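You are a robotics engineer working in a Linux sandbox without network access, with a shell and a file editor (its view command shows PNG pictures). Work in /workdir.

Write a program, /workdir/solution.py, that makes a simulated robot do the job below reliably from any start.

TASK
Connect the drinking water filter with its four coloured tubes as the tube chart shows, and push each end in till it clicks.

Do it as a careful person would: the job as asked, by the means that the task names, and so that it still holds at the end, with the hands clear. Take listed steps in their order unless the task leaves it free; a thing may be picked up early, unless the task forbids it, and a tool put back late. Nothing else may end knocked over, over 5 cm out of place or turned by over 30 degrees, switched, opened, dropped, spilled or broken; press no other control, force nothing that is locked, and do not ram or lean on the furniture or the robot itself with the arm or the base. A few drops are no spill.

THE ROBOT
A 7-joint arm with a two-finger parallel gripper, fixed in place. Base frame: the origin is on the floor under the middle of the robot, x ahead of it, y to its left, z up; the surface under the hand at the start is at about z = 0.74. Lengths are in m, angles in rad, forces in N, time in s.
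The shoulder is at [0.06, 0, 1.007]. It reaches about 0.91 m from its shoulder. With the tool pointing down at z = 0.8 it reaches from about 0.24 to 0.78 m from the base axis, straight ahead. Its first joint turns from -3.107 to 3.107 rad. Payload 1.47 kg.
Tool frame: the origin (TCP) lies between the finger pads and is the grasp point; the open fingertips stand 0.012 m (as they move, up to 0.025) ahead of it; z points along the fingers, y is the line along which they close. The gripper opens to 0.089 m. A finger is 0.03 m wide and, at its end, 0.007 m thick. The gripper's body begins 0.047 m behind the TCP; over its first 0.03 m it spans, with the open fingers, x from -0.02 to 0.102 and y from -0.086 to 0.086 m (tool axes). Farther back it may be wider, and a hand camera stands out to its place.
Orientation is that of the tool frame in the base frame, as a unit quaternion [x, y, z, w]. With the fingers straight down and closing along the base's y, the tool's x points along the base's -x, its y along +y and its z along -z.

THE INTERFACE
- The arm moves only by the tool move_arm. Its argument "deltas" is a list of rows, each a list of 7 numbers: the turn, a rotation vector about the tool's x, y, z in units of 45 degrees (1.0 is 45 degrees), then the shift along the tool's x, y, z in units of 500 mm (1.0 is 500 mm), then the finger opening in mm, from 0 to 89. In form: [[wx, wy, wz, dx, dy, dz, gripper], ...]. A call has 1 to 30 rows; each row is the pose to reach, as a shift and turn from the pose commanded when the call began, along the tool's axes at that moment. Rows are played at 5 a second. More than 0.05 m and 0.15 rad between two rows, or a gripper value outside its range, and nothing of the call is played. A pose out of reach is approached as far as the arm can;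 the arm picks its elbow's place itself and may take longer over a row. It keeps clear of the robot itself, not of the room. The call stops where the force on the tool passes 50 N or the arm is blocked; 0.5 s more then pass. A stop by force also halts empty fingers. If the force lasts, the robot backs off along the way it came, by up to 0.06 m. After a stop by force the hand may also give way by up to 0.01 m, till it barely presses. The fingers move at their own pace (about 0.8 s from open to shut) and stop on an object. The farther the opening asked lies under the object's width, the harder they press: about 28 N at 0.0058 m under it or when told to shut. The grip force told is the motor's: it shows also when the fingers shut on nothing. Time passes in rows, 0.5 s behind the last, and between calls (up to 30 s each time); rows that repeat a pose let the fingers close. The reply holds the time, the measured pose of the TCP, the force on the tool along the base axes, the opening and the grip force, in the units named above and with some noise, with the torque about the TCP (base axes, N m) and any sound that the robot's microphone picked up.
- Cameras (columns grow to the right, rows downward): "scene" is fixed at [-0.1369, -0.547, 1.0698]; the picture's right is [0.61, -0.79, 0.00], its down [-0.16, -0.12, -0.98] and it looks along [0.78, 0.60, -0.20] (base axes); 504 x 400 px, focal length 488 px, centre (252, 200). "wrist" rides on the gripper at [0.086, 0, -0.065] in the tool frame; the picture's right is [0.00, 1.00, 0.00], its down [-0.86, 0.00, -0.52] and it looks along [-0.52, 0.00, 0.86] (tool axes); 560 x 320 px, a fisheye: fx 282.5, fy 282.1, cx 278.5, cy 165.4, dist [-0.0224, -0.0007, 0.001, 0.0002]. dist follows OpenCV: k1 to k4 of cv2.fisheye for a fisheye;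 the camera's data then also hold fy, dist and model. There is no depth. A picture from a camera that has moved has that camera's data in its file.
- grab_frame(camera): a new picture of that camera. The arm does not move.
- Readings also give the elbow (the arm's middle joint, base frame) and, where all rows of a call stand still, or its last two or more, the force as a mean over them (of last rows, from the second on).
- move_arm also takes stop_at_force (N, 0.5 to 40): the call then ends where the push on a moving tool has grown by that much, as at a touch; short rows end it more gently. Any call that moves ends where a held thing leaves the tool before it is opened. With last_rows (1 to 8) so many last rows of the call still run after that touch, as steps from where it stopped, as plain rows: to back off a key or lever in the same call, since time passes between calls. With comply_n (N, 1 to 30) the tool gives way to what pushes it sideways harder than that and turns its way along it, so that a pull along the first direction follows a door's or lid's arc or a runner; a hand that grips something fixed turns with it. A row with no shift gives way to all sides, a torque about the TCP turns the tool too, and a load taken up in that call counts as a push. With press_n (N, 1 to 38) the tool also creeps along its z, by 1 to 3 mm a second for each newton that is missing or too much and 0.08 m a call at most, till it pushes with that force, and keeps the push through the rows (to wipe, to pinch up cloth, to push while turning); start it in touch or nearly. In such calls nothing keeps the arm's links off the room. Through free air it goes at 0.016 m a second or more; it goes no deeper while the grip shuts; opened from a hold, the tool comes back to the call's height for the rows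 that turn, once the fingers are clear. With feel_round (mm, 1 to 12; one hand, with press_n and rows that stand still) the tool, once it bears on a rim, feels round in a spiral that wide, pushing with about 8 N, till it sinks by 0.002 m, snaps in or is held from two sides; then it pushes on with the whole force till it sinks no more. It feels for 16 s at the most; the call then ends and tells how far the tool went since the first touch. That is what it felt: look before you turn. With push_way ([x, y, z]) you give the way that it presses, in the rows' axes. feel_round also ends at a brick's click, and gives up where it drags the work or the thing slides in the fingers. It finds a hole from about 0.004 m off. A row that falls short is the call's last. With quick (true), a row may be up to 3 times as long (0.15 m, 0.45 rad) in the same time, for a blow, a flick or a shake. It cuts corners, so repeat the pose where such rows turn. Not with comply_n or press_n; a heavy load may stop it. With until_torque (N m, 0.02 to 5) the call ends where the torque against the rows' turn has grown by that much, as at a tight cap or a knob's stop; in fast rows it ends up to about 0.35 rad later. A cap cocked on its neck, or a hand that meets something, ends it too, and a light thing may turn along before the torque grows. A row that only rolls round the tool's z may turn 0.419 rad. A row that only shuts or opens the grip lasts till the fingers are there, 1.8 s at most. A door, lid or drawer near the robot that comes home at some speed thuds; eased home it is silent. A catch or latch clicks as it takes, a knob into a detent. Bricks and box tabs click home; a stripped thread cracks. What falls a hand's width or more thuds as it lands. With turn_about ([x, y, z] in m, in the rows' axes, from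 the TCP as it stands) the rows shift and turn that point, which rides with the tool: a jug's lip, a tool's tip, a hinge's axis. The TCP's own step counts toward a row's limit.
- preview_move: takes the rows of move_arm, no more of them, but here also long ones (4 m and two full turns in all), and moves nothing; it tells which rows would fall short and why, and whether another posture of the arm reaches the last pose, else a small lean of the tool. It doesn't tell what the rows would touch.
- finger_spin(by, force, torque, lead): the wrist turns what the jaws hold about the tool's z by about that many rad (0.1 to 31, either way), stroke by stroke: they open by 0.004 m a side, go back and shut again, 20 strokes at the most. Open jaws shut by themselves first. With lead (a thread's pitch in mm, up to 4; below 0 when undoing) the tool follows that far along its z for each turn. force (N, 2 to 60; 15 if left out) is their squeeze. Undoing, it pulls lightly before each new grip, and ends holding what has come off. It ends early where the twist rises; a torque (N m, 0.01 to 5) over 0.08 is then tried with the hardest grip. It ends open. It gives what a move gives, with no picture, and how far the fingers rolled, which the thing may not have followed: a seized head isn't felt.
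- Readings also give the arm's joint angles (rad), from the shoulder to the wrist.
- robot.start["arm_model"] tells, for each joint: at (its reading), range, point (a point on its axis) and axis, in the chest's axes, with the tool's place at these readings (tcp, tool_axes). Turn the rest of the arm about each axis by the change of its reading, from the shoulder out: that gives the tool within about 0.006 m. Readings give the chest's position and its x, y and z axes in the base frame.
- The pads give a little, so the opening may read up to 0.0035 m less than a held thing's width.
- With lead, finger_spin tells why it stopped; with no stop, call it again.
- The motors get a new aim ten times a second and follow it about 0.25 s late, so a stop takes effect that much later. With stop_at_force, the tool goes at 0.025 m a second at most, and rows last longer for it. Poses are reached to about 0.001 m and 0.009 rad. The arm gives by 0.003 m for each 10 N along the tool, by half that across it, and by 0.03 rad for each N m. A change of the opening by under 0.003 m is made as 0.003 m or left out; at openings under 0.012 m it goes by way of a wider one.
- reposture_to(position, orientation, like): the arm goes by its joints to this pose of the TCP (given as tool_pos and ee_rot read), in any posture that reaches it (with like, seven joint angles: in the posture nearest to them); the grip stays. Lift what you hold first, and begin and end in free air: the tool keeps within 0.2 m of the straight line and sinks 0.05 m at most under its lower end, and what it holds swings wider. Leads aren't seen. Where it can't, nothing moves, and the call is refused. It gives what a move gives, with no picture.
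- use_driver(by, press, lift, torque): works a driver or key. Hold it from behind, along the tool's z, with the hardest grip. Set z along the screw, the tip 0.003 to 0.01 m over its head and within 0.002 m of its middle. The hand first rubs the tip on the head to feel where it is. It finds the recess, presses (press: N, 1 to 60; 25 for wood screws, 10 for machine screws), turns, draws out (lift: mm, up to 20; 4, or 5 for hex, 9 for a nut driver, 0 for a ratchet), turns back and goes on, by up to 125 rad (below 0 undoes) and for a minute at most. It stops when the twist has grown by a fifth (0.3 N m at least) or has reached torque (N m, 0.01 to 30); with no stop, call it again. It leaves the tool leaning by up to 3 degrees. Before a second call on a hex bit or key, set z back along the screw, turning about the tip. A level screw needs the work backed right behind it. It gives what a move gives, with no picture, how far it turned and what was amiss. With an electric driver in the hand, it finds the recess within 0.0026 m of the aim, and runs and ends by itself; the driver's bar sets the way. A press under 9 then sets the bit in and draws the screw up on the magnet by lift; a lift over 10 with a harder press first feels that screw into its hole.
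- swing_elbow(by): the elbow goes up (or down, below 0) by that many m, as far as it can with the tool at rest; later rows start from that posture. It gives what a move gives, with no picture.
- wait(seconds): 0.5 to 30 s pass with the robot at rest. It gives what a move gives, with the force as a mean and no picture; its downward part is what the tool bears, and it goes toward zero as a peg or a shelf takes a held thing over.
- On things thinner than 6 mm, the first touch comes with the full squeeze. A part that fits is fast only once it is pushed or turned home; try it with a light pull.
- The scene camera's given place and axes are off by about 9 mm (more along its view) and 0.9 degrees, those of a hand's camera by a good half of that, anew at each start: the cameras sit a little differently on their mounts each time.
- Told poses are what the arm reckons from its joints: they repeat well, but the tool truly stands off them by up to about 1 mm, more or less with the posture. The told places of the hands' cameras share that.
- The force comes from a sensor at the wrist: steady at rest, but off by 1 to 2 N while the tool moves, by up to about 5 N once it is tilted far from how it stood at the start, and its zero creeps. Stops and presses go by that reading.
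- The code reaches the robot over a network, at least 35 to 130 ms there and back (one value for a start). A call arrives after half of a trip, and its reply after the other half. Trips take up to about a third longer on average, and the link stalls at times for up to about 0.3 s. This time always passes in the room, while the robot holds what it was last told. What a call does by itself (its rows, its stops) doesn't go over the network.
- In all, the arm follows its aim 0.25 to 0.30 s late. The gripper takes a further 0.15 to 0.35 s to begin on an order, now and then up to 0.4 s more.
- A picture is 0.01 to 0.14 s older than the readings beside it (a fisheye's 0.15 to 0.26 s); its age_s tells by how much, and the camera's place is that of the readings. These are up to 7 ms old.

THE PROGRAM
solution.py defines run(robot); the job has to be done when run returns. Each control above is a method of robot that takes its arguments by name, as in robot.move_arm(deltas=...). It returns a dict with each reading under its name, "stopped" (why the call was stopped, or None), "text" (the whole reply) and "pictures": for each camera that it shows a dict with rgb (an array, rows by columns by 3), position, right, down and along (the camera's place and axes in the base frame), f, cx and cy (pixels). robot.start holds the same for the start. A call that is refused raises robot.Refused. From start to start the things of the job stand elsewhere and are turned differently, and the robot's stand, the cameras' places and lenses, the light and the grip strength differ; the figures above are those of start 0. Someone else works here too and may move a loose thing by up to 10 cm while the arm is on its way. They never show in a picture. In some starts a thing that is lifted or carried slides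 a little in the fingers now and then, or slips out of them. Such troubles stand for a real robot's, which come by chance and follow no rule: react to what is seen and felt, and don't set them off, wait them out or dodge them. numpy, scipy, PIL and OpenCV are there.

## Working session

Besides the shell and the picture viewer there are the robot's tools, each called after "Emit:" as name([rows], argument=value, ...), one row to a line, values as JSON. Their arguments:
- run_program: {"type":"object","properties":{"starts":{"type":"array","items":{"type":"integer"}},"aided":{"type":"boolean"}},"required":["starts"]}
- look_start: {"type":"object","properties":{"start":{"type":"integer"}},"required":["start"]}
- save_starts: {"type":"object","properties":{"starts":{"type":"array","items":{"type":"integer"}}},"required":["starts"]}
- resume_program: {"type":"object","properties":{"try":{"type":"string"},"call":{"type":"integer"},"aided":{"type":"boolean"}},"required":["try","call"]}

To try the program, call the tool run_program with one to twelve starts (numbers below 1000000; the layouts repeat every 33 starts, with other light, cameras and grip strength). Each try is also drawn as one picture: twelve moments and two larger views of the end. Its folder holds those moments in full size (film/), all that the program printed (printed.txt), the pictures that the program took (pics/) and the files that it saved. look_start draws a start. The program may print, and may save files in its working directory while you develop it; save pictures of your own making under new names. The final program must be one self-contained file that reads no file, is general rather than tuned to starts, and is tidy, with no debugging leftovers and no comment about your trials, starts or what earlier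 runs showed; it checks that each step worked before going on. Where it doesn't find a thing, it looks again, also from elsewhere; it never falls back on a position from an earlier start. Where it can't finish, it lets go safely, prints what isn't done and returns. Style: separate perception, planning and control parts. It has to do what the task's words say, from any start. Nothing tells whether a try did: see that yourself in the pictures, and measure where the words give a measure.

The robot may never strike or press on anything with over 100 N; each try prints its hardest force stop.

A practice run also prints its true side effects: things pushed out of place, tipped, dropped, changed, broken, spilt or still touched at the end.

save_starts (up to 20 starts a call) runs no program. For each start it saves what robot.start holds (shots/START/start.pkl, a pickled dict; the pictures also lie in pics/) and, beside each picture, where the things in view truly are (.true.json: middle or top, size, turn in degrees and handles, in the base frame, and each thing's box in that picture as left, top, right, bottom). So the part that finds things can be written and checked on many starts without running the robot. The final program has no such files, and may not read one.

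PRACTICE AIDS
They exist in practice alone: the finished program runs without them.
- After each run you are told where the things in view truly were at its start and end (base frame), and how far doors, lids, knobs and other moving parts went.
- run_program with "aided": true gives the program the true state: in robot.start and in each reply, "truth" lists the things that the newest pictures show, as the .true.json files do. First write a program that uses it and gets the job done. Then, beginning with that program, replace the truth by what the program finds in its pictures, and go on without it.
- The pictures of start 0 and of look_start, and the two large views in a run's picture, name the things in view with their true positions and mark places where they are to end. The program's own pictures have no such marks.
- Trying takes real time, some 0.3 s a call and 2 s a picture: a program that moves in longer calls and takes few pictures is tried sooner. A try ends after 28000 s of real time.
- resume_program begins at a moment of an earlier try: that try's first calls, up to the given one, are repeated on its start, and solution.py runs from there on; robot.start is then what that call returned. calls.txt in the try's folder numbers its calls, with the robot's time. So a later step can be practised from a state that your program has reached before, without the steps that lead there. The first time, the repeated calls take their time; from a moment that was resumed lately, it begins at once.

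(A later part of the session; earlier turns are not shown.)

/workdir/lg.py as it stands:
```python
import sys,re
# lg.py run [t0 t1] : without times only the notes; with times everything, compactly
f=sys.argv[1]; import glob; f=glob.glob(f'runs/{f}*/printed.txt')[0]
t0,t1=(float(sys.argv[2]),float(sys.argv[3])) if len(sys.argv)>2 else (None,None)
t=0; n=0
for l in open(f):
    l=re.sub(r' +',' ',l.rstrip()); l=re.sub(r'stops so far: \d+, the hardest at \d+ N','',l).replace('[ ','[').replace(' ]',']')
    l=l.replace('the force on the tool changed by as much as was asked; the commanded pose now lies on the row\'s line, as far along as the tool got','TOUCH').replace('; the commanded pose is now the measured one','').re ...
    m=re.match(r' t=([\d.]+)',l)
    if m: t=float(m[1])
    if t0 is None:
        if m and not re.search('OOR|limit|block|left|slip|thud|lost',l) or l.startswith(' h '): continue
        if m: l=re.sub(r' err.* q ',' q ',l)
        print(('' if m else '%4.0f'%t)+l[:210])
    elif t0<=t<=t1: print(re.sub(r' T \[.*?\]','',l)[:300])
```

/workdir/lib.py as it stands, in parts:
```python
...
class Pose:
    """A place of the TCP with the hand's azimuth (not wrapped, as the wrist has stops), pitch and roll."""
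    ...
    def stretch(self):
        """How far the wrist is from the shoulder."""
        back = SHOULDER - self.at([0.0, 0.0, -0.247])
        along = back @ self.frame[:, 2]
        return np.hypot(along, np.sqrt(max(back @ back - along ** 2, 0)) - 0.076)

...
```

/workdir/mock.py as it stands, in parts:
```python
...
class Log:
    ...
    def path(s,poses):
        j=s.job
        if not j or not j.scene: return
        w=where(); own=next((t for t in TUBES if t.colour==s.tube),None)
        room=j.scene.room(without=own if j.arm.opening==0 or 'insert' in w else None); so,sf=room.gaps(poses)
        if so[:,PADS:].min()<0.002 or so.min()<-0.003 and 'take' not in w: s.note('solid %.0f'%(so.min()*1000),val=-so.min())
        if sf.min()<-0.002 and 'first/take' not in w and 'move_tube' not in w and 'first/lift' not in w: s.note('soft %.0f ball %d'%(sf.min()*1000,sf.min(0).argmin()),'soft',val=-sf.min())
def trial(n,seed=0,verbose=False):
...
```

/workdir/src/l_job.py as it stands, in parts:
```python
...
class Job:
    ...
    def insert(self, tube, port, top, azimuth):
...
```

```bash
cd /workdir && python3 mock.py v 11 16 30 | cut -c1-330
```

```text
== 11 F [0.542 0.008] t 456 calls 105 pics 45 reps 4 done 6 cpu 9
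   y plan 4.1 1.7 lean 39 [206. 51. -0.] -1 | first CARBON IN -45 -1 | second SEDIMENT OUT 1.5 0.4 lean 32 [131. -40. 21.] round -132 to -90 |
   g plan 13.8 7.7 lean 53 [-183. 37. 0.] -1 | move 0.9 65.0 [-183. 25. 0.] |green tube: no end can be reached |green tube: no end can be reached |green tube: no end can be reached |
   r plan 2.9 1.1 lean 39 [-170. 51. -0.] 1 | first SUPPLY 165 1 | second SEDIMENT IN 0.9 0.0 lean 32 [ 80. -41. 0.] round -102 to -68 |
   b plan 3.3 1.9 lean 45 [184. 45. -0.] -1 | first POLISH OUT -142 -1 | second TAP 0.4 0.1 lean 32 [-80. -40. -6.] round 24 to -98 |
== 16 F [ 0.593 -0.052] t 451 calls 96 pics 46 reps 2 done 8 cpu 6
   y plan 3.8 1.5 lean 45 [175. 45. 0.] 1 | first CARBON IN 158 1 | second SEDIMENT OUT 1.5 0.4 lean 32 [138. -33. 22.] round -120 to -112 |
   g plan 5.7 2.3 lean 53 [-154. 37. -0.] -1 | first POLISH IN 98 -1 | second CARBON OUT 2.0 0.9 lean 32 [-78. -40. 21.] round 77 to -90 |
   r plan 3.8 1.2 lean 39 [-176. 51. -0.] 1 | first SUPPLY 165 1 | second SEDIMENT IN 1.6 0.0 lean 32 [ 77. -41. 0.] round -100 to -68 |
   b plan 2.8 1.1 lean 39 [171. 51. 0.] -1 | first POLISH OUT -165 -1 | second TAP 0.8 0.4 lean 32 [-92. -39. -8.] round 25 to -120 |
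    ! yellow plug_first/take limit q7
    ! yellow plug_first/lift limit q7
    ! green plug_first/insert limit q1
== 30 F [0.546 0.039] t 516 calls 115 pics 49 reps 4 done 8 cpu 8
   y plan 6.0 3.7 lean 53 [186. 37. -0.] 1 | first CARBON IN 158 1 | second SEDIMENT OUT 1.6 0.4 lean 32 [149. -40. 21.] round -152 to -112 |
   g plan 24.1 3.0 lean 53 [-186. 37. 0.] 1 | move 1.5 65.0 [-186. 25. 0.] | plan 6.2 1.1 lean 39 [90. 51. 0.] -1 | first POLISH IN 98 -1 | second CARBON OUT 4.1 0.4 lean 32 [ 95. -33. -22.] round 98 to 150 |
   r plan 3.6 1.6 lean 45 [-169. 45. -0.] 1 | first SUPPLY 165 1 | second SEDIMENT IN 0.9 0.2 lean 32 [ 93. -40. 6.] round -83 to -68 |
   b plan 2.6 1.1 lean 39 [147. 51. 0.] -1 | first POLISH OUT -142 -1 | second TAP 0.3 0.1 lean 32 [-77. -40. -6.] round 20 to -90 |
    ! green plug_first/move_tube limit q7
```

```bash
cd /workdir && cat > /tmp/t.py <<'E'
import sys; sys.path.insert(0,'/workdir')
import mock, solution as S, numpy as np
o=S.plan_lay_down
def f(h,s,r):
    a=o(h,s,r); print('LAY',a,file=sys.stderr); return a
S.plan_lay_down=f
pm=S.plan_move
def g(ends,room,failed):
    r=pm(ends,room,failed); print('MOVE',[(e.shoulder,e.axis) for e in ends],r is not None,file=sys.stderr); return r
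S.plan_move=g
for n in (11,0): mock.trial(n)
for x in (0.24,0.29,0.32,0.36,0.4):
    print(x,[round(S.Pose([x,0,0.77],[np.pi/2,p]).stretch(),3) for p in (0,0.4,0.9)],[round(S.Pose([x,0,0.77],[np.pi,p]).stretch(),3) for p in (0.4,0.9)])
E
python3 /tmp/t.py; grep -h "OOR\|out of reach\|robot itself" runs/*/printed.txt | cut -c1-330 | awk 'NR%6==1' | head
```

```text
== 11 F [0.542 0.008] t 456 calls 105 pics 45 reps 4 done 6 cpu 9
    move 0.9 65.0 [-183.   25.    0.]
    green tube: no end can be reached
    green tube: no end can be reached
    green tube: no end can be reached
== 0 F [0.552 0.044] t 630 calls 146 pics 55 reps 6 done 8 cpu 9
    y  move 1.3 85.0 [167.   5.   0.]
    r  move 1.0 85.0 [-153.    5.   -0.]
    b  move 1.1 85.0 [199.   5.  -0.]
0.24 [np.float64(0.104), np.float64(0.13), np.float64(0.208)] [np.float64(0.207), np.float64(0.327)]
0.29 [np.float64(0.154), np.float64(0.174), np.float64(0.241)] [np.float64(0.257), np.float64(0.377)]
0.32 [np.float64(0.184), np.float64(0.202), np.float64(0.263)] [np.float64(0.287), np.float64(0.407)]
0.36 [np.float64(0.224), np.float64(0.24), np.float64(0.294)] [np.float64(0.327), np.float64(0.447)]
0.4 [np.float64(0.264), np.float64(0.278), np.float64(0.327)] [np.float64(0.367), np.float64(0.487)]
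   t=36.9 [0.5473 0.2806 0.8238] [189  38   0] err [-12.3  -4.9   7.5] F [0.1, -0.8, -0.4] T [0.09, 0.02, -0.08] w 0.0325 q [ 0.3  1.3  0.5  0.4 -0.2  2.1 -2.7] el 1.04 out of reach, approached as far as the arm can: row 16 (row 16: the arm is stretched; short by 0.004 m and 0.052 rad)
   t=341.7 [ 0.5626 -0.2119  0.8877] [-22 -32  -1] err [ -7.9 -66.1  37.9] F [0.1, -0.6, -0.1] T [0.05, 0.02, -0.03] w 0.0308 q [-3.1 -1.3  1.6  0.8  1.1  2.2 -0.5] el 1.07 out of reach, approached as far as the arm can: row 2 (row 2: joint 1 at its end (1 is at the shoulder); short by 0.005 m and 0.087 rad) stops so far: 1, the
   t=499.2 [0.3693 0.3514 0.9143] [ 6 14  0] err [51.6  1.4 82. ] F [-0.2, 0.5, 0.1] T [-0.08, -0.02, -0.03] w 0.0304 q [-1.  -1.9  1.1  2.2  1.6  1.9 -0.1] el 0.94 out of reach, approached as far as the arm can: row 1 (row 1: the arm would meet the robot's body; short by 0.024 m and 0.087 rad) stops so far: 1, the hardest at 68
   t=539.8 [0.4935 0.366  0.8583] [176   1  -1] err [ -2.5  -1.9 -36.4] F [0.0, 0.3, -0.1] T [-0.06, 0.01, 0.0] w 0.0304 q [-2.3 -1.3  2.   0.5 -2.1 -1.6  0.5] el 1.06 out of reach, approached as far as the arm can: row 2 (row 2: joint 6 at its end (1 is at the shoulder); short by 0.009 m and 0.0 rad) stops so far: 1, the hardesMOVE [(array([ 0.4746, -0.2867,  0.7474]), array([-0.9986,  0.0523,  0.    ])), (array([ 0.4726, -0.3297,  0.7474]), array([-0.9986,  0.0523,  0.    ]))] True
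LAY (array([ 0.32  , -0.1   ,  0.7474]), array([0.32  , 0.1   , 0.7474]))
MOVE [(array([0.32  , 0.1   , 0.7474]), array([ 0.,  1., -0.])), (array([0.276 , 0.1   , 0.7474]), array([ 0.,  1., -0.]))] False
MOVE [(array([0.32  , 0.1   , 0.7474]), array([ 0.,  1., -0.])), (array([0.276 , 0.1   , 0.7474]), array([ 0.,  1., -0.]))] False
MOVE [(array([0.32  , 0.1   , 0.7474]), array([ 0.,  1., -0.])), (array([0.276 , 0.1   , 0.7474]), array([ 0.,  1., -0.]))] False
MOVE [(array([0.6177, 0.3659, 0.7474]), array([-0.9848,  0.1736,  0.    ])), (array([0.6107, 0.3202, 0.7474]), array([-0.9744,  0.225 ,  0.    ]))] True
LAY (array([0.32  , 0.2   , 0.7474]), array([ 0.32  , -0.    ,  0.7474]))
MOVE [(array([ 0.6042, -0.3025,  0.7474]), array([-0.891, -0.454,  0.   ])), (array([ 0.6242, -0.3415,  0.7474]), array([-0.891, -0.454,  0.   ]))] True
LAY (array([ 0.32  , -0.2   ,  0.7474]), array([ 0.32  , -0.    ,  0.7474]))
MOVE [(array([0.4559, 0.4792, 0.7474]), array([-0.9455, -0.3256,  0.    ])), (array([0.4699, 0.4382, 0.7474]), array([-0.9455, -0.3256,  0.    ]))] True
LAY (array([0.32  , 0.2   , 0.7474]), array([ 0.32  , -0.    ,  0.7474]))
```

```bash
cd /workdir && grep -h "heard\|left the\|stopped" runs/01[1-3]*/printed.txt | sed 's/.* el [0-9.]* //' | cut -c1-260 | sort | uniq -c | sort -rn | head -12; python3 lg.py 012 | head -40
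```

```text
      3 stops so far: 1, the hardest at 68 N stopped in row 9: the force on the tool changed by as much as was asked; the commanded pose now lies on the row's line, as far along as the tool got
      3 heard: snap
      2 stopped in row 8: the force on the tool changed by as much as was asked; the commanded pose now lies on the row's line, as far along as the tool got
      2 heard: snap stops so far: 1, the hardest at 68 N
      1 the tool went since the first touch: [0.0006, -0.0033, -0.005] stopped in row 3: it sank and bears again, or is held from two sides; the commanded pose is now the measured one
      1 the tool went since the first touch: [-0.0027, 0.0048, -0.0163] stops so far: 1, the hardest at 68 N stopped in row 3: it sank and bears again, or is held from two sides; the commanded pose is now the measured one
      1 the tool went since the first touch: [-0.0007, 0.0002, -0.0062] stopped in row 3: it sank and bears again, or is held from two sides; the commanded pose is now the measured one
      1 stops so far: 1, the hardest at 68 N stopped in row 8: the force on the tool changed by as much as was asked; the commanded pose now lies on the row's line, as far along as the tool got
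      1 stops so far: 1, the hardest at 68 N stopped in row 7: the force on the tool changed by as much as was asked; the commanded pose now lies on the row's line, as far along as the tool got
      1 stops so far: 1, the hardest at 68 N stopped in row 1: the held thing left the tool; the commanded pose is now the measured one
      1 stopped in row 7: the force on the tool changed by as much as was asked; the commanded pose now lies on the row's line, as far along as the tool got
      1 stopped in row 6: the force on the tool changed by as much as was asked; the commanded pose now lies on the row's line, as far along as the tool got
   2search 0.45 [0.555 0.005 0.816 0.052]
  20cal 24 0.24 0.45 [4.1 -0.2 -10. -0.9 0.3 4.9] [0.5481 0.0055 0.8167 0.032]
  26 END found yellow m0.87 [0.4519 0.2948 0.747] az+90 -72 tilt 88.1 err [0.1 0.5 0.1] true yaw -72.0 tilt 90
  26 END found yellow m0.85 [0.4658 0.2532 0.7484] az+90 -71 tilt 89.9 err [-0. -0.1 1.4] true yaw -71.0 tilt 90
  26 plan (np.float64(4.1), np.float64(1.9), np.float64(45.0), array([199., 45., -0.]), 1)
  31 END take flat yellow m0.79 [0.4663 0.2536 0.7478] az+90 -72 tilt 89.9 err [0.4 0.3 0.8] true yaw -71.0 tilt 90
  49 first CARBON IN 158 1
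  52 END held yellow m0.00 [0.5435 0.1311 0.9367] az+90 -112 tilt 23.4 err [0.5 0.3 -0.3] true yaw -112.0 tilt 24
  52 areas {1: 40, -1: 0}
  52 aim 2 [-0.4 -0.1 0. -1.2] [-0.3 -0.1 0.]
  73 plug yellow 0.85 0.5
  73 PLUGGED yellow CARBON IN True 0.0005
  73 END plug yellow m0.00 [0.5438 0.1303 0.8167] az+90 -90 tilt 0.0 err [-1.2 0.3 0.1] true yaw -112.0 tilt 0
  78 END found yellow m0.81 [0.6042 0.1579 0.77] az+90 17 tilt 21.4 err [-0.4 0.7 1.1] true yaw -108.0 tilt 22
  78 second SEDIMENT OUT 1.4 0.5 25.0 [107. -46. 0.] -101 -82
  81 END take yellow m0.83 [0.6043 0.158 0.7698] az+90 17 tilt 20.9 err [-0.3 0.8 0.8] true yaw -108.0 tilt 22
 104 END held yellow m0.00 [0.6235 -0.1171 0.8865] az+90 7 tilt 3.3 err [-0.6 0.2 0.9] true yaw 65.0 tilt 4
 104 aim 4 [0.5 -0.4 0. 0.] [0.7 -0.4 0.]
 125 plug yellow 0.82 1.0
 125 PLUGGED yellow SEDIMENT OUT True 0.001
 125 END plug yellow m0.00 [0.6247 -0.1175 0.8167] az+90 -90 tilt 0.0 err [-0.3 -0.5 0.1] true yaw 64.0 tilt 0
 130 END found green m0.90 [0.3594 -0.268 0.7453] az+90 -89 tilt 86.8 err [0.8 1.1 -1.4] true yaw -89.0 tilt 90
 130 END found green m0.89 [0.3585 -0.224 0.7464] az+90 -89 tilt 87.6 err [0.9 1.1 -0.3] true yaw -89.0 tilt 90
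 130 plan None
 136 END take flat green m0.00 [0.3594 -0.268 0.7478] az+90 -89 tilt 90.0 err [0.8 1.1 0.8] true yaw -89.0 tilt 90
 136green tube: the end is not where it was
 146 END found green m0.90 [0.3591 -0.2678 0.7479] az+90 -90 tilt 90.6 err [0.5 1.2 0.8] true yaw -89.0 tilt 90
 146 END found green m0.89 [0.3584 -0.2247 0.7483] az+90 -88 tilt 91.9 err [0.8 0.4 1.1] true yaw -89.0 tilt 90
 146 plan (np.float64(4.3), np.float64(1.0), np.float64(39.0), array([-178., 53., -0.]), -1)
 150 END take flat green m0.90 [0.3588 -0.2249 0.7478] az+90 -89 tilt 90.0 err [1.2 0.2 0.8] true yaw -89.0 tilt 90
 167 first CARBON OUT 135 -1
 179 END held green m0.00 [0.5515 -0.1203 0.9366] az+90 -136 tilt 17.0 err [-0.4 -0.4 1.7] true yaw -137.0 tilt 18
 179 areas {1: 0, -1: 172}
 179 aim 2 [-0.8 0.4 0. 0.7] [-0.9 0.4 0.]
 t=191.9 [0.5387 -0.1062 0.8354] [134 -41 -1] q [-2.3 -0.2 2.1 2.4 -1.6 0.2 -1.] el 1.28 heard: snap  stopped in row 4: the force on the tool passed its limit at 68 N (the readings are from after the stop)
 200 plug green 0.79 1.5
 200 PLUGGED green CARBON OUT True 0.0015000000000000005
 200 END plug green m0.00 [0.5518 -0.1194 0.8167] az+90 -90 tilt 0.0 err [-1.2 0.6 -0.9] true yaw -138.0 tilt 1
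 214 END found green m0.76 [0.6142 -0.1193 0.7654] az+90 103 tilt 47.2 err [-0.7 0.8 1.1] true yaw 138.0 tilt 52
 214green tube: the free end cannot be reached
```

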